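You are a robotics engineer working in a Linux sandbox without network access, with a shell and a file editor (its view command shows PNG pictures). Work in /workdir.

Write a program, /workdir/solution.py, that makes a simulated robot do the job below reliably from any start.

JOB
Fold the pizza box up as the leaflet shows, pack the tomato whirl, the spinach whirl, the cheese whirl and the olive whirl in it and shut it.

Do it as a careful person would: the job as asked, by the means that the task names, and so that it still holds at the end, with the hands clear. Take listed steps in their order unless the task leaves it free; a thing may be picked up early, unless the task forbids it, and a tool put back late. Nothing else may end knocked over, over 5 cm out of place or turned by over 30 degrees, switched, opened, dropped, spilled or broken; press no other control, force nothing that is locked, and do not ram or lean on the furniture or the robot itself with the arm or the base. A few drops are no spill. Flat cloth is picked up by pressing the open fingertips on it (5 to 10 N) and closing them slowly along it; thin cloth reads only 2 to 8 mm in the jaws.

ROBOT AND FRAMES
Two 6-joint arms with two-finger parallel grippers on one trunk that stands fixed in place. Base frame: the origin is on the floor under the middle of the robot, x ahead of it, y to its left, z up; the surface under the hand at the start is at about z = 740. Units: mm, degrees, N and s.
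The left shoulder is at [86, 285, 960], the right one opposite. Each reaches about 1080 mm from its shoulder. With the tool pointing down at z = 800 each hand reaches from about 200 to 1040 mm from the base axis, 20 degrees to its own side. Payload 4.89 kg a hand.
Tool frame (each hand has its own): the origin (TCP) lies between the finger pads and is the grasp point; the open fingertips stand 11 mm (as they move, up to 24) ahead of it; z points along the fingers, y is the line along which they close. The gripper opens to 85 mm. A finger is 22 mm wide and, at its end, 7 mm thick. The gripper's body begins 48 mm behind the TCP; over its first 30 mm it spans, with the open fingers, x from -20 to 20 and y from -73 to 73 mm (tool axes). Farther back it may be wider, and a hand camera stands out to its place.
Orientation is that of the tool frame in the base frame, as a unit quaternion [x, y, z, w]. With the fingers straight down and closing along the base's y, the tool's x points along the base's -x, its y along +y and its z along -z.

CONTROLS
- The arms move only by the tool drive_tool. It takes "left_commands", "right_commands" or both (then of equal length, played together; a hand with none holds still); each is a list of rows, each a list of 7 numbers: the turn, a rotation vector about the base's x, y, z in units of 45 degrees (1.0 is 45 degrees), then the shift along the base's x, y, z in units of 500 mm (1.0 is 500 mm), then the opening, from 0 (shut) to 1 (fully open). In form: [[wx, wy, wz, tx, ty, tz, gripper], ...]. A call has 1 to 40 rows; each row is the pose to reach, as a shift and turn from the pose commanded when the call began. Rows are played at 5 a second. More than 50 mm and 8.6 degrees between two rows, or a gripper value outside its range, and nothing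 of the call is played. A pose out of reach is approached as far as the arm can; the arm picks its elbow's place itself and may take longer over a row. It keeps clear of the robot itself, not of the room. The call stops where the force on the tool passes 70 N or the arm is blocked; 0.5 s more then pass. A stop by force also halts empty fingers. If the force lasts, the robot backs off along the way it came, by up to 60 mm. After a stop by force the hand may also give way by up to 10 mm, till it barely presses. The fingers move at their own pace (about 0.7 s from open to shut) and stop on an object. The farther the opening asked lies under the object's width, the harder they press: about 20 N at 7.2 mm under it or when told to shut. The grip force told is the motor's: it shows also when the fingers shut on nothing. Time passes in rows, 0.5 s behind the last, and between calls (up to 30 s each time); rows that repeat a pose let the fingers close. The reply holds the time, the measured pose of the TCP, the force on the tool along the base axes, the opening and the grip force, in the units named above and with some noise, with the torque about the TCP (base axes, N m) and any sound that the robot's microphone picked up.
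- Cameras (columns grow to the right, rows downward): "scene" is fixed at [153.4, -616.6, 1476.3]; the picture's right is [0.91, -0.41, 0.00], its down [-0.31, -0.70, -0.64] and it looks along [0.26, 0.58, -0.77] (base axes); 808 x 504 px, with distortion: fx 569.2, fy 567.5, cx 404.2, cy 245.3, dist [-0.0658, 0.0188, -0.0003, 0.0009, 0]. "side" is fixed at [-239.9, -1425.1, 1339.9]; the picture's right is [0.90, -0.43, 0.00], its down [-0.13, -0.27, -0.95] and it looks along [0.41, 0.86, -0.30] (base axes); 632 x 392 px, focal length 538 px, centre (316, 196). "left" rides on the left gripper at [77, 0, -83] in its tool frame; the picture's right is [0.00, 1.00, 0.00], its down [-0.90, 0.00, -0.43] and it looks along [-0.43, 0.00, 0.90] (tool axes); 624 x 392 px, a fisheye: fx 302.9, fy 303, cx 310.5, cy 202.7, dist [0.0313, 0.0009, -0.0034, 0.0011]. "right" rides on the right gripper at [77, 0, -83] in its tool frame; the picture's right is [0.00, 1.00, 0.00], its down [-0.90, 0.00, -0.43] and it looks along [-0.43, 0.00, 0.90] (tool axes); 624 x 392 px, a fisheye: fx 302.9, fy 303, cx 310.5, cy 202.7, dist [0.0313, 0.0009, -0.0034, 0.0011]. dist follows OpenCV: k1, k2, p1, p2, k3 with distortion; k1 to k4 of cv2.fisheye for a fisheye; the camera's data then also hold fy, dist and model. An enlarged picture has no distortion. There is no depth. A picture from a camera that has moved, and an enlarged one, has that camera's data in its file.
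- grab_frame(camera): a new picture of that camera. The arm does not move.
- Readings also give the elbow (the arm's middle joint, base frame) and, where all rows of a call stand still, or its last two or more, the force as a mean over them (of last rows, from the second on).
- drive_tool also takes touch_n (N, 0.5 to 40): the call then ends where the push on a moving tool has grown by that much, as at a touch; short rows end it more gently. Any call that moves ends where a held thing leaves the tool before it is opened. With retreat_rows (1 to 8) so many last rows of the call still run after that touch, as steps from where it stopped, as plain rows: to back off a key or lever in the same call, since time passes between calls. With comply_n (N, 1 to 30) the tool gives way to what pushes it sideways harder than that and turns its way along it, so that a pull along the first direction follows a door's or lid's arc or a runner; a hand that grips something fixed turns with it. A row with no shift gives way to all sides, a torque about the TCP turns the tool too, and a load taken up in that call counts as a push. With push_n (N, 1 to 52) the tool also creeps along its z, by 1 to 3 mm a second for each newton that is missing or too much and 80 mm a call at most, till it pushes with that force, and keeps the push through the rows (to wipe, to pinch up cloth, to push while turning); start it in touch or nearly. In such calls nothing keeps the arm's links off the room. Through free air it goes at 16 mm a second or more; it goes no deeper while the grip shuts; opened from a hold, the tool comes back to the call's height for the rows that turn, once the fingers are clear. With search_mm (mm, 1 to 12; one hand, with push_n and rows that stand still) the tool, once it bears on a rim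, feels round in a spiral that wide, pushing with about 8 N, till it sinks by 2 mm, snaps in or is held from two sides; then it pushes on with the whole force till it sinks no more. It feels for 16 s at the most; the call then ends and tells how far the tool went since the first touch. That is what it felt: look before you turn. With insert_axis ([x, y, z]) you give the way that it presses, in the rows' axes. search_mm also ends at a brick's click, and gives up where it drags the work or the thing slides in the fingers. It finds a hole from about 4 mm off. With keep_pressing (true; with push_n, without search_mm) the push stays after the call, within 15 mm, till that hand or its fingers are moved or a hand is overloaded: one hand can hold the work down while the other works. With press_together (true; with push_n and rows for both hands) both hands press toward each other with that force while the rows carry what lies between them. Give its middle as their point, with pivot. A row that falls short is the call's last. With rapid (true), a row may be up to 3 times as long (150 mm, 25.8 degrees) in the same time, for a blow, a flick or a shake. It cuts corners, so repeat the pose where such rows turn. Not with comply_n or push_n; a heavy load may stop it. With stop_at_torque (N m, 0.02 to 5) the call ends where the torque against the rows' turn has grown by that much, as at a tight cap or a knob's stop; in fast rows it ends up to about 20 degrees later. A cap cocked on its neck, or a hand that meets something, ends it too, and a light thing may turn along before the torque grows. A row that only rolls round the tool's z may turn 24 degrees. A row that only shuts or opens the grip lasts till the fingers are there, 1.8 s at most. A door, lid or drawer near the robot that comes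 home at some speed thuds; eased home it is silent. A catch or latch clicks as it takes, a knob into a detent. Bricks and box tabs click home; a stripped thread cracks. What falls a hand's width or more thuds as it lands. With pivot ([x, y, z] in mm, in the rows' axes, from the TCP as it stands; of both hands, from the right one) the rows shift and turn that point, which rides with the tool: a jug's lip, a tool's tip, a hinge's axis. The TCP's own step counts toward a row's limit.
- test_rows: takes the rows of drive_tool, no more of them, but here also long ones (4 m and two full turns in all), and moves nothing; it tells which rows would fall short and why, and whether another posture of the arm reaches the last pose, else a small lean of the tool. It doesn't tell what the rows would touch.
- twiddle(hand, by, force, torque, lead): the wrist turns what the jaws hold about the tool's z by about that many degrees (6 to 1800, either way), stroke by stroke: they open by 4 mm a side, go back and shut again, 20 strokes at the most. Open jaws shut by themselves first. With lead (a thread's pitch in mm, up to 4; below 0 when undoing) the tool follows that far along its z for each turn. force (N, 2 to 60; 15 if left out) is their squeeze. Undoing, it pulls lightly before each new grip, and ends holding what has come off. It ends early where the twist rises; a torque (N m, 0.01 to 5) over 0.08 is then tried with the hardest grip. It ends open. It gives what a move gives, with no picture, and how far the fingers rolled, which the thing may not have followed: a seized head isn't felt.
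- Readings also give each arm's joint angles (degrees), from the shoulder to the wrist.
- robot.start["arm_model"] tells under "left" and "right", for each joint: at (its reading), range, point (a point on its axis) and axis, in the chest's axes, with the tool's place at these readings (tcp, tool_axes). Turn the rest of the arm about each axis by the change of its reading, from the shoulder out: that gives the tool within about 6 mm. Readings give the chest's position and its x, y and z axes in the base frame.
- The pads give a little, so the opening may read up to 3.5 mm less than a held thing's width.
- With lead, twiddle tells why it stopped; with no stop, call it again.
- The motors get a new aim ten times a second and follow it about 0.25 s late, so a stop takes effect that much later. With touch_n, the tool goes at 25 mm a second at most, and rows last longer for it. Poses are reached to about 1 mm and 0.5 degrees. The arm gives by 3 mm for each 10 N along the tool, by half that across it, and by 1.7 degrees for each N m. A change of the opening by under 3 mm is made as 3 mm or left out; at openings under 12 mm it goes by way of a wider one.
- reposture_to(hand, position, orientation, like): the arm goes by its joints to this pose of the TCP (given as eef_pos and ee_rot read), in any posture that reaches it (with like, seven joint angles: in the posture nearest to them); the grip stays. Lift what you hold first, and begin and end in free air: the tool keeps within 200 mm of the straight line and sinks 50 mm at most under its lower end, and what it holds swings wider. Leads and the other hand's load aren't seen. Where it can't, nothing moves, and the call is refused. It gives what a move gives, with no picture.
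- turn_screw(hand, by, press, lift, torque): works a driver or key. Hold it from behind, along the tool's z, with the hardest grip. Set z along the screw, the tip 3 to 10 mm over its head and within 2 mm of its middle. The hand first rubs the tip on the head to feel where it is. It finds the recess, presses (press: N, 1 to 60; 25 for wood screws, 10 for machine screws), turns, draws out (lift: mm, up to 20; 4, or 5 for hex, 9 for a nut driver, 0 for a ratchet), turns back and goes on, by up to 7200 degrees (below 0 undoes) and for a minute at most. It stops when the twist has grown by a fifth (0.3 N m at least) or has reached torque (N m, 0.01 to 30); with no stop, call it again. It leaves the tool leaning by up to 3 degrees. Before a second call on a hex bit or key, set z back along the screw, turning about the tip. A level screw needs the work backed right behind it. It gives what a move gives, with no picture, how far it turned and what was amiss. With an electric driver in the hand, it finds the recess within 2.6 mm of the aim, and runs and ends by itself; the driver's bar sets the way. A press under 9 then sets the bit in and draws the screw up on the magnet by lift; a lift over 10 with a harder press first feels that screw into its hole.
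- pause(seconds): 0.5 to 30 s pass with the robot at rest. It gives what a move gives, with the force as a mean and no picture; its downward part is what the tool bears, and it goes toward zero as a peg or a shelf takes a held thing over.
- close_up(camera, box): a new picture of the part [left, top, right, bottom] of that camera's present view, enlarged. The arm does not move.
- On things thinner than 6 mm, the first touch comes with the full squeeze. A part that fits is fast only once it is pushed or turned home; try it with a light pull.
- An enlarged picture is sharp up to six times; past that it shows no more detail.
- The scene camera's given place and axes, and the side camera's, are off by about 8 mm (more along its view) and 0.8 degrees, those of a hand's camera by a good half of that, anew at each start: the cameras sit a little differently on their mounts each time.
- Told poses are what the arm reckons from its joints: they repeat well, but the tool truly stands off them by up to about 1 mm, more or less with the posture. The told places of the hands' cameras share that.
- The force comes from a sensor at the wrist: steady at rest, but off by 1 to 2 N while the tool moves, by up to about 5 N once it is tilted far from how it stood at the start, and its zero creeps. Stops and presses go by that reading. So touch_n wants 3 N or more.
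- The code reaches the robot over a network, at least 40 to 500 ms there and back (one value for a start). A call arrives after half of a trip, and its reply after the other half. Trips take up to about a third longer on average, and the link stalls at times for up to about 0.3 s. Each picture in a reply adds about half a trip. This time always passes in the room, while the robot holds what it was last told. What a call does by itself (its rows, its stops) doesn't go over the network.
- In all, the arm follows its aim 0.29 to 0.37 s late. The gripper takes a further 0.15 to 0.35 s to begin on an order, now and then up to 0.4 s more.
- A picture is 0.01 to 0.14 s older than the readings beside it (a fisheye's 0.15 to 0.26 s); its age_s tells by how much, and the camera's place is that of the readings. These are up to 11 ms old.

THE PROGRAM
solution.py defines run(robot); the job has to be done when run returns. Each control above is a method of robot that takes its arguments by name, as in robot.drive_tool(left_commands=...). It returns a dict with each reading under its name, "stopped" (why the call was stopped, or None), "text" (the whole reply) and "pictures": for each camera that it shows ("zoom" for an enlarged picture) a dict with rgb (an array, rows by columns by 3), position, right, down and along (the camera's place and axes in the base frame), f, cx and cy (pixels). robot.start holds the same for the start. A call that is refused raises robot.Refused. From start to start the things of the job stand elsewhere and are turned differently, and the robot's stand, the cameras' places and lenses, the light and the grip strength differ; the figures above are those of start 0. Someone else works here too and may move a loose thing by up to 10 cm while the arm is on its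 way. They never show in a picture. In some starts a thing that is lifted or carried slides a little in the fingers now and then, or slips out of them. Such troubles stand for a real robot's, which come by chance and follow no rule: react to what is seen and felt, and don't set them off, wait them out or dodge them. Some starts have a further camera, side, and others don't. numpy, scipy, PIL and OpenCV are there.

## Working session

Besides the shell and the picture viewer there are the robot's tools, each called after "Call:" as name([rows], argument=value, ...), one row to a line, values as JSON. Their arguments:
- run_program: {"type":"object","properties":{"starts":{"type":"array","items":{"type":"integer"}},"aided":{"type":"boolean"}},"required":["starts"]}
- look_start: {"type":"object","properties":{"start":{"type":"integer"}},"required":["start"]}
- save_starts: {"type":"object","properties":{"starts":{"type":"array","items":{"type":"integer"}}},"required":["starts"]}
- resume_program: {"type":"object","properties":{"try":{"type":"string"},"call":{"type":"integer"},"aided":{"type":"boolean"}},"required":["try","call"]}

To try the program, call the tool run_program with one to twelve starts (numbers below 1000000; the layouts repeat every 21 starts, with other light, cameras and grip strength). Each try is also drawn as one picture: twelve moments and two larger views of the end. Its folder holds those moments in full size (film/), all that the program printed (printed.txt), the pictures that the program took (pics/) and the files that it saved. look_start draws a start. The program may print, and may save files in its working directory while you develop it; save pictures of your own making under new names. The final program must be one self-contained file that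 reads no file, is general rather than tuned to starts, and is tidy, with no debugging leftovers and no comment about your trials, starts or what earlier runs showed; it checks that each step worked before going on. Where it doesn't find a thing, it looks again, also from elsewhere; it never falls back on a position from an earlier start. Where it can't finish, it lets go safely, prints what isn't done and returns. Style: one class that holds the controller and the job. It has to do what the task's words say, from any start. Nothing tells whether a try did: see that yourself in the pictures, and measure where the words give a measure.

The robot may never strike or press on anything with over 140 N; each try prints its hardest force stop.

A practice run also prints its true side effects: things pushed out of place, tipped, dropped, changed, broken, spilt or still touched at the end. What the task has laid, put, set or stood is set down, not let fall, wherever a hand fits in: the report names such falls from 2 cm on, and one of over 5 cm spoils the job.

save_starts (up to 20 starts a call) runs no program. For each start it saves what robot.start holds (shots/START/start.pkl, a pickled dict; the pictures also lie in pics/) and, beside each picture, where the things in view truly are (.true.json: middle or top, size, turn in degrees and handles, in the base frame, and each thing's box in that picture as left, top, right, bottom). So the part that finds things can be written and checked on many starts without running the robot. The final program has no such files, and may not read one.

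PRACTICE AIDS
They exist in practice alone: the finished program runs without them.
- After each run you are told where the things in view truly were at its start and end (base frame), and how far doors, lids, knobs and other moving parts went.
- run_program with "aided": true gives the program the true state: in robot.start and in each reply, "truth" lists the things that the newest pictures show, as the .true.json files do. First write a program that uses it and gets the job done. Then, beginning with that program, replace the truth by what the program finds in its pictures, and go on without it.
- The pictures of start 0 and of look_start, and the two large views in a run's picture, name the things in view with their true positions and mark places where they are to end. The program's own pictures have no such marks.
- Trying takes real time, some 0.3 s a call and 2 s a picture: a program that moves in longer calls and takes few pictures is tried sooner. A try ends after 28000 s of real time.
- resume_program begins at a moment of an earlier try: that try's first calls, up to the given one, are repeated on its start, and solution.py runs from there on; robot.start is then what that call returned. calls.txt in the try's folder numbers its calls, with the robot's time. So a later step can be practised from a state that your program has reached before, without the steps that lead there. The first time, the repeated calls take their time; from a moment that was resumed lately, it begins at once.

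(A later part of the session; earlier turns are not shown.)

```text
truly, parts that move: pizza box right back ear turns from 90 (shut) to 0 (open) degrees: 0 at the start, -27.9 to 162.1 on the way, 94.7 at the end; pizza box right lid wing turns from 90 (shut) to 0 (open) degrees: 0 at the start, 0 to 102.7 on the way, 87.8 at the end; pizza box right side turns from 90 (shut) to 0 (open) degrees: 0 at the start, 0 to 146.7 on the way, 89.6 at the end; pizza box back wall turns from 90 (shut) to 0 (open) degrees: -0 at the start, -0.7 to 90.7 on the way, 90.7 at the end; pizza box lid turns from 90 (shut) to 0 (open) degrees: 0 at the start, -3.3 to 91.7 on the way, 91.7 at the end; pizza box lid flap turns from 90 (shut) to 0 (open) degrees: 0 at the start, 0 to 155.6 on the way, 91.4 at the end; pizza box left back ear turns from 90 (shut) to 0 (open) degrees: 0 at the start, -26.6 to 162.8 on the way, 95 at the end; pizza box right front ear turns from 90 (shut) to 0 (open) degrees: -0 at the start, -27.9 to 145.6 on the way, 89.6 at the end
The box is folded, packed and shut.

start 1280: the program ran to its end; ended at 732 s after 348 calls; force stops 0; side effects: none; picture: runs/087_start1280/film.png
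truly, at the start (base frame, mm): pizza box middle [801.0, 53.0, 741.0], turned 167.0 degrees; tomato whirl middle [688.0, 401.0, 761.0], turned 32.0 degrees; pizza box inside top [801.0, 51.0, 743.0], turned 167.0 degrees; spinach whirl middle [614.0, 356.0, 761.0], turned 102.0 degrees; cheese whirl middle [735.0, 325.0, 761.0], turned 172.0 degrees; olive whirl middle [662.0, 280.0, 761.0], turned -118.0 degrees; pizza box right back ear middle [673.0, -30.0, 741.0], turned to 0.0 degrees (shut 90.0, open 0.0); pizza box right lid wing middle [658.0, -139.0, 741.0], turned to 0.0 degrees (shut 90.0, open 0.0); pizza box right side middle [698.0, 77.0, 741.0], turned to 0.0 degrees (shut 90.0, open 0.0); cooling board middle [675.0, 340.0, 745.0], turned 32.0 degrees; pizza box back wall middle [776.0, -55.0, 741.0], turned to -0.0 degrees (shut 90.0, open 0.0); pizza box lid middle [752.0, -158.0, 741.0], turned to 0.0 degrees (shut 90.0, open 0.0); pizza box right front ear middle [724.0, 186.0, 741.0], turned to -0.0 degrees (shut 90.0, open 0.0); pizza box lid flap middle [728.0, -256.0, 741.0], turned to 0.0 degrees (shut 90.0, open 0.0); pizza box front wall middle [827.0, 160.0, 741.0], turned to -0.0 degrees (shut 90.0, open 0.0); pizza box left back ear middle [879.0, -79.0, 741.0], turned to 0.0 degrees (shut 90.0, open 0.0)
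truly, at the end (base frame, mm): pizza box middle [643.0, 0.0, 741.0], turned -177.0 degrees; tomato whirl middle [677.0, -32.0, 754.0], turned -15.0 degrees; pizza box inside top [643.0, -1.0, 743.0], turned -177.0 degrees; spinach whirl middle [611.0, -36.0, 754.0], turned 56.0 degrees; cheese whirl middle [676.0, 34.0, 754.0], turned 124.0 degrees; olive whirl middle [609.0, 30.0, 754.0], turned -165.0 degrees; cooling board middle [675.0, 340.0, 745.0], turned 32.0 degrees; pizza box right front ear middle [586.0, 81.0, 766.0], turned to 89.6 degrees (shut 90.0, open 0.0); pizza box right back ear middle [593.0, -84.0, 766.0], turned to 94.4 degrees (shut 90.0, open 0.0); pizza box wall top middle [638.0, 84.0, 790.0], turned to 89.8 degrees (shut 90.0, open 0.0); pizza box front wall middle [638.0, 87.0, 766.0], turned to 89.4 degrees (shut 90.0, open 0.0); pizza box inner wall middle [638.0, 80.0, 766.0], turned to 89.4 degrees (shut 90.0, open 0.0); pizza box back wall middle [647.0, -86.0, 766.0], turned to 90.6 degrees (shut 90.0, open 0.0); pizza box lid flap middle [638.0, 76.0, 763.0], turned to 91.6 degrees (shut 90.0, open 0.0); pizza box right lid wing middle [565.0, -6.0, 767.0], turned to 87.8 degrees (shut 90.0, open 0.0); pizza box right side middle [561.0, -4.0, 766.0], turned to 89.6 degrees (shut 90.0, open 0.0)
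truly, parts that move: pizza box right back ear turns from 90 (shut) to 0 (open) degrees: 0 at the start, -27.9 to 161.7 on the way, 94.4 at the end; pizza box right lid wing turns from 90 (shut) to 0 (open) degrees: 0 at the start, 0 to 101.8 on the way, 87.8 at the end; pizza box right side turns from 90 (shut) to 0 (open) degrees: 0 at the start, 0 to 146.7 on the way, 89.6 at the end; pizza box back wall turns from 90 (shut) to 0 (open) degrees: -0 at the start, -0.4 to 90.7 on the way, 90.6 at the end; pizza box lid turns from 90 (shut) to 0 (open) degrees: 0 at the start, -3.9 to 91.7 on the way, 91.7 at the end; pizza box right front ear turns from 90 (shut) to 0 (open) degrees: -0 at the start, -27.9 to 149 on the way, 89.6 at the end; pizza box lid flap turns from 90 (shut) to 0 (open) degrees: 0 at the start, 0 to 155.8 on the way, 91.6 at the end; pizza box front wall turns from 90 (shut) to 0 (open) degrees: -0 at the start, -0.1 to 90.6 on the way, 89.4 at the end
The box is folded, packed and shut.

start 1261: the program ran to its end; ended at 841 s after 365 calls; force stops 0; side effects: none; picture: runs/087_start1261/film.png
truly, at the start (base frame, mm): pizza box middle [536.0, -57.0, 741.0], turned -174.0 degrees; tomato whirl middle [639.0, 231.0, 761.0], turned -93.0 degrees; pizza box inside top [536.0, -59.0, 743.0], turned -174.0 degrees; spinach whirl middle [643.0, 317.0, 761.0], turned -23.0 degrees; cheese whirl middle [549.0, 236.0, 761.0], turned 47.0 degrees; olive whirl middle [553.0, 322.0, 761.0], turned 117.0 degrees; pizza box back wall middle [548.0, -167.0, 741.0], turned to -0.0 degrees (shut 90.0, open 0.0); pizza box left side middle [641.0, -46.0, 741.0], turned to 0.0 degrees (shut 90.0, open 0.0); pizza box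 left back ear middle [653.0, -155.0, 741.0], turned to 0.0 degrees (shut 90.0, open 0.0); pizza box right side middle [431.0, -69.0, 741.0], turned to 0.0 degrees (shut 90.0, open 0.0); pizza box right back ear middle [444.0, -178.0, 741.0], turned to 0.0 degrees (shut 90.0, open 0.0); pizza box front wall middle [524.0, 53.0, 741.0], turned to -0.0 degrees (shut 90.0, open 0.0); box leaflet middle [815.0, -86.0, 873.0], turned -79.0 degrees; pizza box wall top middle [521.0, 80.0, 741.0], turned to -0.0 degrees (shut 90.0, open 0.0); pizza box left front ear middle [629.0, 66.0, 741.0], turned to -0.0 degrees (shut 90.0, open 0.0); cooling board middle [596.0, 277.0, 745.0], turned -93.0 degrees
truly, at the end (base frame, mm): pizza box middle [411.0, -50.0, 741.0], turned 171.0 degrees; tomato whirl middle [438.0, -89.0, 754.0], turned -136.0 degrees; pizza box inside top [411.0, -52.0, 743.0], turned 171.0 degrees; spinach whirl middle [373.0, -79.0, 754.0], turned -68.0 degrees; cheese whirl middle [449.0, -24.0, 754.0], turned 1.0 degrees; olive whirl middle [383.0, -14.0, 754.0], turned 73.0 degrees; pizza box left back ear middle [453.0, -138.0, 766.0], turned to 96.4 degrees (shut 90.0, open 0.0); pizza box back wall middle [398.0, -136.0, 766.0], turned to 90.7 degrees (shut 90.0, open 0.0); cooling board middle [596.0, 277.0, 745.0], turned -93.0 degrees; pizza box right back ear middle [344.0, -122.0, 766.0], turned to 95.0 degrees (shut 90.0, open 0.0); pizza box lid middle [410.0, -55.0, 786.0], turned to 91.7 degrees (shut 90.0, open 0.0); pizza box left lid wing middle [487.0, -64.0, 767.0], turned to 87.8 degrees (shut 90.0, open 0.0); pizza box left side middle [492.0, -63.0, 766.0], turned to 89.7 degrees (shut 90.0, open 0.0); pizza box wall top middle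 [424.0, 32.0, 790.0], turned to 89.4 degrees (shut 90.0, open 0.0); pizza box right front ear middle [372.0, 40.0, 766.0], turned to 89.6 degrees (shut 90.0, open 0.0); pizza box front wall middle [424.0, 36.0, 766.0], turned to 89.4 degrees (shut 90.0, open 0.0)
truly, parts that move: pizza box back wall turns from 90 (shut) to 0 (open) degrees: -0 at the start, -0.5 to 90.7 on the way, 90.7 at the end; pizza box left side turns from 90 (shut) to 0 (open) degrees: 0 at the start, 0 to 146.6 on the way, 89.7 at the end; pizza box left back ear turns from 90 (shut) to 0 (open) degrees: 0 at the start, -27.9 to 164.5 on the way, 96.4 at the end; pizza box right side turns from 90 (shut) to 0 (open) degrees: 0 at the start, 0 to 146.5 on the way, 89.6 at the end; pizza box right back ear turns from 90 (shut) to 0 (open) degrees: 0 at the start, -27.9 to 162.1 on the way, 95 at the end; pizza box front wall turns from 90 (shut) to 0 (open) degrees: -0 at the start, -0.1 to 90.6 on the way, 89.4 at the end; pizza box wall top turns from 90 (shut) to 0 (open) degrees: -0 at the start, -0.1 to 93 on the way, 89.4 at the end; pizza box left front ear turns from 90 (shut) to 0 (open) degrees: -0 at the start, -27.9 to 145 on the way, 89.6 at the end
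The box is folded, packed and shut.

start 1264: the program ran to its end; ended at 834 s after 350 calls; force stops 0; side effects: none; picture: runs/087_start1264/film.png
truly, at the start (base frame, mm): pizza box middle [592.0, -2.0, 741.0], turned -164.0 degrees; tomato whirl middle [687.0, 440.0, 761.0], turned 69.0 degrees; pizza box inside top [592.0, -4.0, 743.0], turned -164.0 degrees; spinach whirl middle [657.0, 360.0, 761.0], turned 139.0 degrees; cheese whirl middle [772.0, 408.0, 761.0], turned -151.0 degrees; olive whirl middle [741.0, 328.0, 761.0], turned -81.0 degrees; pizza box front wall middle [562.0, 104.0, 741.0], turned to -0.0 degrees (shut 90.0, open 0.0); pizza box right side middle [490.0, -31.0, 741.0], turned to 0.0 degrees (shut 90.0, open 0.0); pizza box wall top middle [555.0, 131.0, 741.0], turned to -0.0 degrees (shut 90.0, open 0.0); pizza box right front ear middle [460.0, 78.0, 741.0], turned to -0.0 degrees (shut 90.0, open 0.0); pizza box left side middle [694.0, 26.0, 741.0], turned to 0.0 degrees (shut 90.0, open 0.0); pizza box inner wall middle [548.0, 157.0, 741.0], turned to 0.0 degrees (shut 90.0, open 0.0); pizza box back wall middle [622.0, -109.0, 741.0], turned to -0.0 degrees (shut 90.0, open 0.0); pizza box left front ear middle [664.0, 134.0, 741.0], turned to -0.0 degrees (shut 90.0, open 0.0); pizza box right back ear middle [520.0, -137.0, 741.0], turned to 0.0 degrees (shut 90.0, open 0.0); pizza box left back ear middle [723.0, -80.0, 741.0], turned to 0.0 degrees (shut 90.0, open 0.0)
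truly, at the end (base frame, mm): pizza box middle [501.0, 88.0, 741.0], turned -173.0 degrees; tomato whirl middle [536.0, 58.0, 754.0], turned 6.0 degrees; pizza box inside top [501.0, 86.0, 743.0], turned -173.0 degrees; spinach whirl middle [474.0, 47.0, 754.0], turned 96.0 degrees; cheese whirl middle [531.0, 123.0, 754.0], turned 145.0 degrees; olive whirl middle [465.0, 115.0, 754.0], turned -120.0 degrees; pizza box wall top middle [491.0, 171.0, 790.0], turned to 90.4 degrees (shut 90.0, open 0.0); pizza box right front ear middle [439.0, 164.0, 766.0], turned to 89.6 degrees (shut 90.0, open 0.0); pizza box front wall middle [491.0, 174.0, 766.0], turned to 89.4 degrees (shut 90.0, open 0.0); pizza box inner wall middle [492.0, 167.0, 766.0], turned to 88.8 degrees (shut 90.0, open 0.0); pizza box lid flap middle [492.0, 162.0, 763.0], turned to 92.2 degrees (shut 90.0, open 0.0); pizza box left front ear middle [543.0, 177.0, 766.0], turned to 89.6 degrees (shut 90.0, open 0.0); pizza box lid middle [501.0, 83.0, 786.0], turned to 91.7 degrees (shut 90.0, open 0.0); pizza box right lid wing middle [424.0, 76.0, 767.0], turned to 87.8 degrees (shut 90.0, open 0.0); pizza box right side middle [420.0, 78.0, 766.0], turned to 89.6 degrees (shut 90.0, open 0.0); pizza box left lid wing middle [578.0, 95.0, 767.0], turned to 87.8 degrees (shut 90.0, open 0.0)
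truly, parts that move: pizza box front wall turns from 90 (shut) to 0 (open) degrees: -0 at the start, -0.1 to 90.6 on the way, 89.4 at the end; pizza box right side turns from 90 (shut) to 0 (open) degrees: 0 at the start, 0 to 146.6 on the way, 89.6 at the end; pizza box wall top turns from 90 (shut) to 0 (open) degrees: -0 at the start, -0 to 96.5 on the way, 90.4 at the end; pizza box right front ear turns from 90 (shut) to 0 (open) degrees: -0 at the start, -27.9 to 145.6 on the way, 89.6 at the end; pizza box left side turns from 90 (shut) to 0 (open) degrees: 0 at the start, 0 to 146.1 on the way, 89.6 at the end; pizza box inner wall turns from 90 (shut) to 0 (open) degrees: 0 at the start, -0.1 to 105.4 on the way, 88.8 at the end; pizza box back wall turns from 90 (shut) to 0 (open) degrees: -0 at the start, -1.3 to 90.7 on the way, 90.7 at the end; pizza box left front ear turns from 90 (shut) to 0 (open) degrees: -0 at the start, -27.6 to 148 on the way, 89.6 at the end
The box is folded, packed and shut.

start 1265: the program ran to its end; ended at 725 s after 360 calls; force stops 0; side effects: none; picture: runs/087_start1265/film.png
truly, at the start (base frame, mm): pizza box middle [621.0, -59.0, 741.0], turned 176.0 degrees; tomato whirl middle [577.0, 349.0, 761.0], turned 125.0 degrees; pizza box inside top [621.0, -61.0, 743.0], turned 176.0 degrees; spinach whirl middle [626.0, 279.0, 761.0], turned -165.0 degrees; cheese whirl middle [651.0, 401.0, 761.0], turned -95.0 degrees; olive whirl middle [700.0, 330.0, 761.0], turned -25.0 degrees; pizza box right back ear middle [509.0, -162.0, 741.0], turned to 0.0 degrees (shut 90.0, open 0.0); pizza box back wall middle [614.0, -170.0, 741.0], turned to -0.0 degrees (shut 90.0, open 0.0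); pizza box right side middle [516.0, -52.0, 741.0], turned to 0.0 degrees (shut 90.0, open 0.0); cooling board middle [638.0, 340.0, 745.0], turned 125.0 degrees; pizza box right lid wing middle [511.0, -272.0, 741.0], turned to 0.0 degrees (shut 90.0, open 0.0); pizza box lid middle [607.0, -275.0, 741.0], turned to 0.0 degrees (shut 90.0, open 0.0); pizza box left back ear middle [719.0, -177.0, 741.0], turned to 0.0 degrees (shut 90.0, open 0.0); pizza box right front ear middle [524.0, 60.0, 741.0], turned to -0.0 degrees (shut 90.0, open 0.0); pizza box left side middle [727.0, -67.0, 741.0], turned to 0.0 degrees (shut 90.0, open 0.0); pizza box front wall middle [629.0, 51.0, 741.0], turned to -0.0 degrees (shut 90.0, open 0.0)
truly, at the end (base frame, mm): pizza box middle [490.0, -54.0, 741.0], turned -177.0 degrees; tomato whirl middle [524.0, -88.0, 754.0], turned 80.0 degrees; pizza box inside top [490.0, -56.0, 743.0], turned -177.0 degrees; spinach whirl middle [459.0, -93.0, 754.0], turned 147.0 degrees; cheese whirl middle [521.0, -22.0, 754.0], turned -142.0 degrees; olive whirl middle [455.0, -25.0, 754.0], turned -71.0 degrees; pizza box right back ear middle [439.0, -136.0, 766.0], turned to 98.4 degrees (shut 90.0, open 0.0); pizza box back wall middle [494.0, -140.0, 766.0], turned to 90.6 degrees (shut 90.0, open 0.0); pizza box left back ear middle [549.0, -133.0, 766.0], turned to 92.2 degrees (shut 90.0, open 0.0); cooling board middle [638.0, 340.0, 745.0], turned 125.0 degrees; pizza box lid middle [490.0, -59.0, 786.0], turned to 91.8 degrees (shut 90.0, open 0.0); pizza box right lid wing middle [412.0, -60.0, 767.0], turned to 87.8 degrees (shut 90.0, open 0.0); pizza box right side middle [408.0, -58.0, 766.0], turned to 89.8 degrees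 (shut 90.0, open 0.0); pizza box wall top middle [486.0, 29.0, 790.0], turned to 89.9 degrees (shut 90.0, open 0.0); pizza box right front ear middle [433.0, 27.0, 766.0], turned to 89.6 degrees (shut 90.0, open 0.0); pizza box front wall middle [485.0, 33.0, 766.0], turned to 89.4 degrees (shut 90.0, open 0.0)
truly, parts that move: pizza box right back ear turns from 90 (shut) to 0 (open) degrees: 0 at the start, -27.9 to 168.4 on the way, 98.4 at the end; pizza box back wall turns from 90 (shut) to 0 (open) degrees: -0 at the start, -1.3 to 90.6 on the way, 90.6 at the end; pizza box right side turns from 90 (shut) to 0 (open) degrees: 0 at the start, 0 to 146.8 on the way, 89.8 at the end; pizza box right lid wing turns from 90 (shut) to 0 (open) degrees: 0 at the start, 0 to 103.1 on the way, 87.8 at the end; pizza box lid turns from 90 (shut) to 0 (open) degrees: 0 at the start, -3.7 to 91.8 on the way, 91.8 at the end; pizza box left back ear turns from 90 (shut) to 0 (open) degrees: 0 at the start, -26.3 to 157.8 on the way, 92.2 at the end; pizza box right front ear turns from 90 (shut) to 0 (open) degrees: -0 at the start, -27.9 to 151.3 on the way, 89.6 at the end; pizza box left side turns from 90 (shut) to 0 (open) degrees: 0 at the start, 0 to 145.6 on the way, 89.5 at the end
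far side: the left hand does not feel what it should
The box is folded, packed and shut.

start 1268: the program ran to its end; ended at 794 s after 337 calls; force stops 0; side effects: none; picture: runs/087_start1268/film.png
truly, at the start (base frame, mm): pizza box middle [749.0, 106.0, 741.0], turned 176.0 degrees; tomato whirl middle [823.0, 564.0, 761.0], turned 10.0 degrees; pizza box inside top [748.0, 104.0, 743.0], turned 176.0 degrees; spinach whirl middle [739.0, 548.0, 761.0], turned 80.0 degrees; cheese whirl middle [840.0, 475.0, 761.0], turned 150.0 degrees; olive whirl middle [755.0, 460.0, 761.0], turned -140.0 degrees; pizza box right back ear middle [636.0, 3.0, 741.0], turned to 0.0 degrees (shut 90.0, open 0.0); pizza box right side middle [643.0, 113.0, 741.0], turned to 0.0 degrees (shut 90.0, open 0.0); pizza box right lid wing middle [638.0, -106.0, 741.0], turned to 0.0 degrees (shut 90.0, open 0.0); pizza box back wall middle [741.0, -5.0, 741.0], turned to -0.0 degrees (shut 90.0, open 0.0); pizza box right front ear middle [651.0, 225.0, 741.0], turned to -0.0 degrees (shut 90.0, open 0.0); pizza box lid middle [733.0, -110.0, 741.0], turned to 0.0 degrees (shut 90.0, open 0.0); pizza box front wall middle [756.0, 216.0, 741.0], turned to -0.0 degrees (shut 90.0, open 0.0); cooling board middle [789.0, 512.0, 745.0], turned 10.0 degrees; pizza box left back ear middle [846.0, -12.0, 741.0], turned to 0.0 degrees (shut 90.0, open 0.0); pizza box lid flap middle [726.0, -211.0, 741.0], turned to 0.0 degrees (shut 90.0, open 0.0)
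truly, at the end (base frame, mm): pizza box middle [700.0, 73.0, 741.0], turned -177.0 degrees; tomato whirl middle [733.0, 45.0, 754.0], turned -57.0 degrees; pizza box inside top [700.0, 71.0, 743.0], turned -177.0 degrees; spinach whirl middle [670.0, 38.0, 754.0], turned 14.0 degrees; cheese whirl middle [733.0, 109.0, 754.0], turned 66.0 degrees; olive whirl middle [669.0, 105.0, 754.0], turned 175.0 degrees; pizza box right front ear middle [643.0, 153.0, 766.0], turned to 89.6 degrees (shut 90.0, open 0.0); pizza box wall top middle [696.0, 156.0, 790.0], turned to 90.6 degrees (shut 90.0, open 0.0); pizza box front wall middle [696.0, 160.0, 766.0], turned to 89.4 degrees (shut 90.0, open 0.0); pizza box inner wall middle [696.0, 152.0, 766.0], turned to 88.6 degrees (shut 90.0, open 0.0); pizza box right side middle [619.0, 68.0, 766.0], turned to 89.7 degrees (shut 90.0, open 0.0); pizza box right lid wing middle [623.0, 67.0, 767.0], turned to 87.8 degrees (shut 90.0, open 0.0); pizza box lid flap middle [696.0, 148.0, 763.0], turned to 91.1 degrees (shut 90.0, open 0.0)
truly, parts that move: pizza box right back ear turns from 90 (shut) to 0 (open) degrees: 0 at the start, -27.9 to 164 on the way, 96.3 at the end; pizza box right side turns from 90 (shut) to 0 (open) degrees: 0 at the start, 0 to 146.7 on the way, 89.7 at the end; pizza box right lid wing turns from 90 (shut) to 0 (open) degrees: 0 at the start, 0 to 104.1 on the way, 87.8 at the end; pizza box back wall turns from 90 (shut) to 0 (open) degrees: -0 at the start, -0.9 to 90.7 on the way, 90.6 at the end; pizza box right front ear turns from 90 (shut) to 0 (open) degrees: -0 at the start, -27.9 to 147.6 on the way, 89.6 at the end; pizza box lid turns from 90 (shut) to 0 (open) degrees: 0 at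 the start, -4.6 to 91.7 on the way, 91.7 at the end; pizza box front wall turns from 90 (shut) to 0 (open) degrees: -0 at the start, -0.1 to 90.6 on the way, 89.4 at the end; pizza box left back ear turns from 90 (shut) to 0 (open) degrees: 0 at the start, -27.8 to 160 on the way, 94.2 at the end
The box is folded, packed and shut.

start 1273: the program ran to its end; ended at 864 s after 415 calls; force stops 0; side effects: none; picture: runs/087_start1273/film.png
truly, at the start (base frame, mm): pizza box middle [784.0, 66.0, 741.0], turned -178.0 degrees; tomato whirl middle [792.0, 393.0, 761.0], turned -64.0 degrees; pizza box inside top [784.0, 65.0, 743.0], turned -178.0 degrees; spinach whirl middle [754.0, 470.0, 761.0], turned 6.0 degrees; cheese whirl middle [712.0, 353.0, 761.0], turned 76.0 degrees; olive whirl middle [673.0, 430.0, 761.0], turned 146.0 degrees; pizza box right back ear middle [681.0, -47.0, 741.0], turned to 0.0 degrees (shut 90.0, open 0.0); pizza box right side middle [678.0, 63.0, 741.0], turned to 0.0 degrees (shut 90.0, open 0.0); pizza box right lid wing middle [695.0, -156.0, 741.0], turned to 0.0 degrees (shut 90.0, open 0.0); pizza box back wall middle [787.0, -44.0, 741.0], turned to -0.0 degrees (shut 90.0, open 0.0); pizza box right front ear middle [675.0, 175.0, 741.0], turned to -0.0 degrees (shut 90.0, open 0.0); cooling board middle [733.0, 411.0, 745.0], turned -64.0 degrees; pizza box lid middle [790.0, -150.0, 741.0], turned to 0.0 degrees (shut 90.0, open 0.0); pizza box front wall middle [780.0, 177.0, 741.0], turned to -0.0 degrees (shut 90.0, open 0.0)
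truly, at the end (base frame, mm): pizza box middle [688.0, 66.0, 741.0], turned -176.0 degrees; tomato whirl middle [724.0, 34.0, 754.0], turned -110.0 degrees; pizza box inside top [688.0, 64.0, 743.0], turned -176.0 degrees; spinach whirl middle [659.0, 27.0, 754.0], turned -56.0 degrees; cheese whirl middle [720.0, 100.0, 754.0], turned 33.0 degrees; olive whirl middle [652.0, 96.0, 754.0], turned 101.0 degrees; pizza box right front ear middle [630.0, 146.0, 766.0], turned to 89.6 degrees (shut 90.0, open 0.0); pizza box wall top middle [682.0, 149.0, 790.0], turned to 89.6 degrees (shut 90.0, open 0.0); pizza box front wall middle [682.0, 153.0, 766.0], turned to 89.4 degrees (shut 90.0, open 0.0); pizza box inner wall middle [683.0, 146.0, 766.0], turned to 89.6 degrees (shut 90.0, open 0.0); pizza box lid flap middle [683.0, 141.0, 763.0], turned to 91.5 degrees (shut 90.0, open 0.0); pizza box right side middle [606.0, 61.0, 766.0], turned to 89.7 degrees (shut 90.0, open 0.0); pizza box right lid wing middle [610.0, 59.0, 767.0], turned to 87.8 degrees (shut 90.0, open 0.0); cooling board middle [733.0, 411.0, 745.0], turned -64.0 degrees
truly, parts that move: pizza box right back ear turns from 90 (shut) to 0 (open) degrees: 0 at the start, -27.9 to 167.3 on the way, 97.9 at the end; pizza box right side turns from 90 (shut) to 0 (open) degrees: 0 at the start, 0 to 146.8 on the way, 89.7 at the end; pizza box right lid wing turns from 90 (shut) to 0 (open) degrees: 0 at the start, 0 to 106 on the way, 87.8 at the end; pizza box back wall turns from 90 (shut) to 0 (open) degrees: -0 at the start, -0.9 to 90.7 on the way, 90.6 at the end; pizza box right front ear turns from 90 (shut) to 0 (open) degrees: -0 at the start, -27.9 to 146.2 on the way, 89.6 at the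 end; pizza box lid turns from 90 (shut) to 0 (open) degrees: 0 at the start, -3.7 to 91.7 on the way, 91.7 at the end; pizza box front wall turns from 90 (shut) to 0 (open) degrees: -0 at the start, -0.1 to 90.6 on the way, 89.4 at the end; pizza box wall top turns from 90 (shut) to 0 (open) degrees: -0 at the start, -0 to 95.9 on the way, 89.6 at the end
far side: the left hand does not feel what it should
spinach whirl: it does not stay in the fingers
The box is folded, packed and shut.

start 1275: the program ran to its end; ended at 760 s after 370 calls; force stops 0; side effects: none; picture: runs/087_start1275/film.png
truly, at the start (base frame, mm): pizza box middle [842.0, -36.0, 741.0], turned 178.0 degrees; tomato whirl middle [840.0, 342.0, 761.0], turned 32.0 degrees; pizza box inside top [842.0, -37.0, 743.0], turned 178.0 degrees; spinach whirl middle [767.0, 296.0, 761.0], turned 102.0 degrees; cheese whirl middle [888.0, 266.0, 761.0], turned 172.0 degrees; olive whirl middle [815.0, 220.0, 761.0], turned -118.0 degrees; pizza box right back ear middle [733.0, -142.0, 741.0], turned to 0.0 degrees (shut 90.0, open 0.0); pizza box right side middle [736.0, -32.0, 741.0], turned to 0.0 degrees (shut 90.0, open 0.0); pizza box right lid wing middle [739.0, -252.0, 741.0], turned to 0.0 degrees (shut 90.0, open 0.0); pizza box right front ear middle [740.0, 80.0, 741.0], turned to -0.0 degrees (shut 90.0, open 0.0); cooling board middle [828.0, 281.0, 745.0], turned 32.0 degrees; pizza box back wall middle [838.0, -146.0, 741.0], turned to -0.0 degrees (shut 90.0, open 0.0); pizza box lid middle [834.0, -252.0, 741.0], turned to 0.0 degrees (shut 90.0, open 0.0); pizza box inner wall middle [848.0, 129.0, 741.0], turned to 0.0 degrees (shut 90.0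, open 0.0); pizza box lid flap middle [831.0, -353.0, 741.0], turned to 0.0 degrees (shut 90.0, open 0.0); pizza box front wall middle [846.0, 75.0, 741.0], turned to -0.0 degrees (shut 90.0, open 0.0)
truly, at the end (base frame, mm): pizza box middle [749.0, -42.0, 741.0], turned 178.0 degrees; tomato whirl middle [782.0, -78.0, 754.0], turned -15.0 degrees; pizza box inside top [749.0, -44.0, 743.0], turned 178.0 degrees; spinach whirl middle [716.0, -75.0, 754.0], turned 56.0 degrees; cheese whirl middle [786.0, -9.0, 754.0], turned 124.0 degrees; olive whirl middle [719.0, -9.0, 754.0], turned -165.0 degrees; pizza box right back ear middle [692.0, -121.0, 766.0], turned to 97.1 degrees (shut 90.0, open 0.0)
truly, parts that move: pizza box right back ear turns from 90 (shut) to 0 (open) degrees: 0 at the start, -27.9 to 165.9 on the way, 97.1 at the end; pizza box right side turns from 90 (shut) to 0 (open) degrees: 0 at the start, 0 to 146.7 on the way, 89.7 at the end; pizza box right lid wing turns from 90 (shut) to 0 (open) degrees: 0 at the start, 0 to 103.6 on the way, 87.8 at the end; pizza box right front ear turns from 90 (shut) to 0 (open) degrees: -0 at the start, -27.9 to 146.6 on the way, 89.6 at the end; pizza box back wall turns from 90 (shut) to 0 (open) degrees: -0 at the start, -1 to 90.7 on the way, 90.6 at the end; pizza box lid turns from 90 (shut) to 0 (open) degrees: 0 at the start, -4.7 to 91.7 on the way, 91.7 at the end; pizza box inner wall turns from 90 (shut) to 0 (open) degrees: 0 at the start, 0 to 109.3 on the way, 88.9 at the end; pizza box lid flap turns from 90 (shut) to 0 (open) degrees: 0 at the start, 0 to 155.6 on the way, 91.3 at the end
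The box is folded, packed and shut.

start 1278: the program ran to its end; ended at 736 s after 346 calls; force stops 0; side effects: none; picture: runs/087_start1278/film.png
truly, at the start (base frame, mm): pizza box middle [809.0, 61.0, 741.0], turned 166.0 degrees; tomato whirl middle [979.0, 296.0, 761.0], turned -96.0 degrees; pizza box inside top [809.0, 60.0, 743.0], turned 166.0 degrees; spinach whirl middle [988.0, 382.0, 761.0], turned -26.0 degrees; cheese whirl middle [889.0, 306.0, 761.0], turned 44.0 degrees; olive whirl middle [899.0, 392.0, 761.0], turned 114.0 degrees; pizza box right lid wing middle [665.0, -130.0, 741.0], turned to 0.0 degrees (shut 90.0, open 0.0); pizza box right back ear middle [681.0, -21.0, 741.0], turned to 0.0 degrees (shut 90.0, open 0.0); pizza box lid middle [759.0, -149.0, 741.0], turned to 0.0 degrees (shut 90.0, open 0.0); pizza box lid flap middle [735.0, -247.0, 741.0], turned to 0.0 degrees (shut 90.0, open 0.0); pizza box back wall middle [784.0, -46.0, 741.0], turned to -0.0 degrees (shut 90.0, open 0.0); pizza box right side middle [707.0, 86.0, 741.0], turned to 0.0 degrees (shut 90.0, open 0.0); pizza box right front ear middle [733.0, 195.0, 741.0], turned to -0.0 degrees (shut 90.0, open 0.0); pizza box left lid wing middle [851.0, -174.0, 741.0], turned to 0.0 degrees (shut 90.0, open 0.0); pizza box inner wall middle [848.0, 222.0, 741.0], turned to 0.0 degrees (shut 90.0, open 0.0); pizza box left back ear middle [886.0, -70.0, 741.0], turned to 0.0 degrees (shut 90.0, open 0.0)
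truly, at the end (base frame, mm): pizza box middle [705.0, 50.0, 741.0], turned -180.0 degrees; tomato whirl middle [740.0, 16.0, 754.0], turned -143.0 degrees; pizza box inside top [705.0, 48.0, 743.0], turned -180.0 degrees; spinach whirl middle [672.0, 15.0, 754.0], turned -72.0 degrees; cheese whirl middle [738.0, 83.0, 754.0], turned -23.0 degrees; olive whirl middle [672.0, 81.0, 754.0], turned 68.0 degrees; pizza box right front ear middle [652.0, 133.0, 766.0], turned to 89.6 degrees (shut 90.0, open 0.0); pizza box wall top middle [704.0, 134.0, 790.0], turned to 90.0 degrees (shut 90.0, open 0.0); pizza box front wall middle [704.0, 137.0, 766.0], turned to 89.4 degrees (shut 90.0, open 0.0); pizza box right side middle [623.0, 50.0, 766.0], turned to 89.7 degrees (shut 90.0, open 0.0); pizza box inner wall middle [704.0, 130.0, 766.0], turned to 89.2 degrees (shut 90.0, open 0.0); pizza box right lid wing middle [627.0, 48.0, 767.0], turned to 87.8 degrees (shut 90.0, open 0.0); pizza box lid flap middle [704.0, 126.0, 763.0], turned to 91.1 degrees (shut 90.0, open 0.0)
truly, parts that move: pizza box right lid wing turns from 90 (shut) to 0 (open) degrees: 0 at the start, -0.5 to 101.8 on the way, 87.8 at the end; pizza box right back ear turns from 90 (shut) to 0 (open) degrees: 0 at the start, -27.9 to 166 on the way, 97.1 at the end; pizza box lid turns from 90 (shut) to 0 (open) degrees: 0 at the start, -3.7 to 91.7 on the way, 91.7 at the end; pizza box lid flap turns from 90 (shut) to 0 (open) degrees: 0 at the start, 0 to 155.1 on the way, 91.1 at the end; pizza box back wall turns from 90 (shut) to 0 (open) degrees: -0 at the start, -1 to 90.7 on the way, 90.6 at the end; pizza box right side turns from 90 (shut) to 0 (open) degrees: 0 at the start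, 0 to 146.5 on the way, 89.7 at the end; pizza box right front ear turns from 90 (shut) to 0 (open) degrees: -0 at the start, -27.9 to 149 on the way, 89.6 at the end; pizza box left lid wing turns from 90 (shut) to 0 (open) degrees: 0 at the start, 0 to 102.6 on the way, 87.8 at the end
The box is folded, packed and shut.

start 1269: the program ran to its end; ended at 815 s after 357 calls; force stops 0; side effects: none; picture: runs/087_start1269/film.png
truly, at the start (base frame, mm): pizza box middle [653.0, -74.0, 741.0], turned -147.0 degrees; tomato whirl middle [715.0, 273.0, 761.0], turned -145.0 degrees; pizza box inside top [654.0, -76.0, 743.0], turned -147.0 degrees; spinach whirl middle [785.0, 323.0, 761.0], turned -75.0 degrees; cheese whirl middle [663.0, 347.0, 761.0], turned -5.0 degrees; olive whirl middle [733.0, 396.0, 761.0], turned 65.0 degrees; pizza box right front ear middle [503.0, -38.0, 741.0], turned to -0.0 degrees (shut 90.0, open 0.0); pizza box front wall middle [593.0, 19.0, 741.0], turned to -0.0 degrees (shut 90.0, open 0.0); pizza box right side middle [564.0, -132.0, 741.0], turned to 0.0 degrees (shut 90.0, open 0.0); pizza box wall top middle [578.0, 42.0, 741.0], turned to -0.0 degrees (shut 90.0, open 0.0); pizza box inner wall middle [563.0, 64.0, 741.0], turned to 0.0 degrees (shut 90.0, open 0.0); pizza box left front ear middle [680.0, 78.0, 741.0], turned to -0.0 degrees (shut 90.0, open 0.0); pizza box left side middle [742.0, -17.0, 741.0], turned to 0.0 degrees (shut 90.0, open 0.0); pizza box right back ear middle [625.0, -224.0, 741.0], turned to 0.0 degrees (shut 90.0, open 0.0); pizza box back wall middle [713.0, -167.0, 741.0], turned to -0.0 degrees (shut 90.0, open 0.0); cooling board middle [724.0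, 335.0, 745.0], turned -145.0 degrees
truly, at the end (base frame, mm): pizza box middle [593.0, -40.0, 741.0], turned -176.0 degrees; tomato whirl middle [630.0, -71.0, 754.0], turned 169.0 degrees; pizza box inside top [593.0, -42.0, 743.0], turned -176.0 degrees; spinach whirl middle [565.0, -76.0, 754.0], turned -120.0 degrees; cheese whirl middle [624.0, -5.0, 754.0], turned -53.0 degrees; olive whirl middle [556.0, -9.0, 754.0], turned 18.0 degrees; pizza box right back ear middle [544.0, -125.0, 766.0], turned to 95.2 degrees (shut 90.0, open 0.0); pizza box back wall middle [599.0, -126.0, 766.0], turned to 90.7 degrees (shut 90.0, open 0.0); pizza box right lid wing middle [515.0, -48.0, 767.0], turned to 87.8 degrees (shut 90.0, open 0.0); pizza box right side middle [511.0, -46.0, 766.0], turned to 89.6 degrees (shut 90.0, open 0.0); pizza box right front ear middle [534.0, 39.0, 766.0], turned to 89.6 degrees (shut 90.0, open 0.0); pizza box wall top middle [586.0, 43.0, 790.0], turned to 89.7 degrees (shut 90.0, open 0.0); pizza box left back ear middle [653.0, -116.0, 766.0], turned to 96.2 degrees (shut 90.0, open 0.0); pizza box lid middle [593.0, -45.0, 786.0], turned to 91.6 degrees (shut 90.0, open 0.0); cooling board middle [724.0, 335.0, 745.0], turned -145.0 degrees; pizza box front wall middle [586.0, 46.0, 766.0], turned to 89.4 degrees (shut 90.0, open 0.0)
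truly, parts that move: pizza box right front ear turns from 90 (shut) to 0 (open) degrees: -0 at the start, -28 to 148.4 on the way, 89.6 at the end; pizza box front wall turns from 90 (shut) to 0 (open) degrees: -0 at the start, -0 to 90.6 on the way, 89.4 at the end; pizza box right side turns from 90 (shut) to 0 (open) degrees: 0 at the start, 0 to 146.8 on the way, 89.6 at the end; pizza box wall top turns from 90 (shut) to 0 (open) degrees: -0 at the start, -0 to 96.2 on the way, 89.7 at the end; pizza box inner wall turns from 90 (shut) to 0 (open) degrees: 0 at the start, 0 to 106.6 on the way, 89.4 at the end; pizza box left front ear turns from 90 (shut) to 0 (open) degrees: -0 at the start, -27.9 to 148.1 on the way, 89.6 at the end; pizza box left side turns from 90 (shut) to 0 (open) degrees: 0 at the start, 0 to 146.6 on the way, 89.7 at the end; pizza box right back ear turns from 90 (shut) to 0 (open) degrees: 0 at the start, -27.9 to 162.3 on the way, 95.2 at the end
The box is folded, packed and shut.
```

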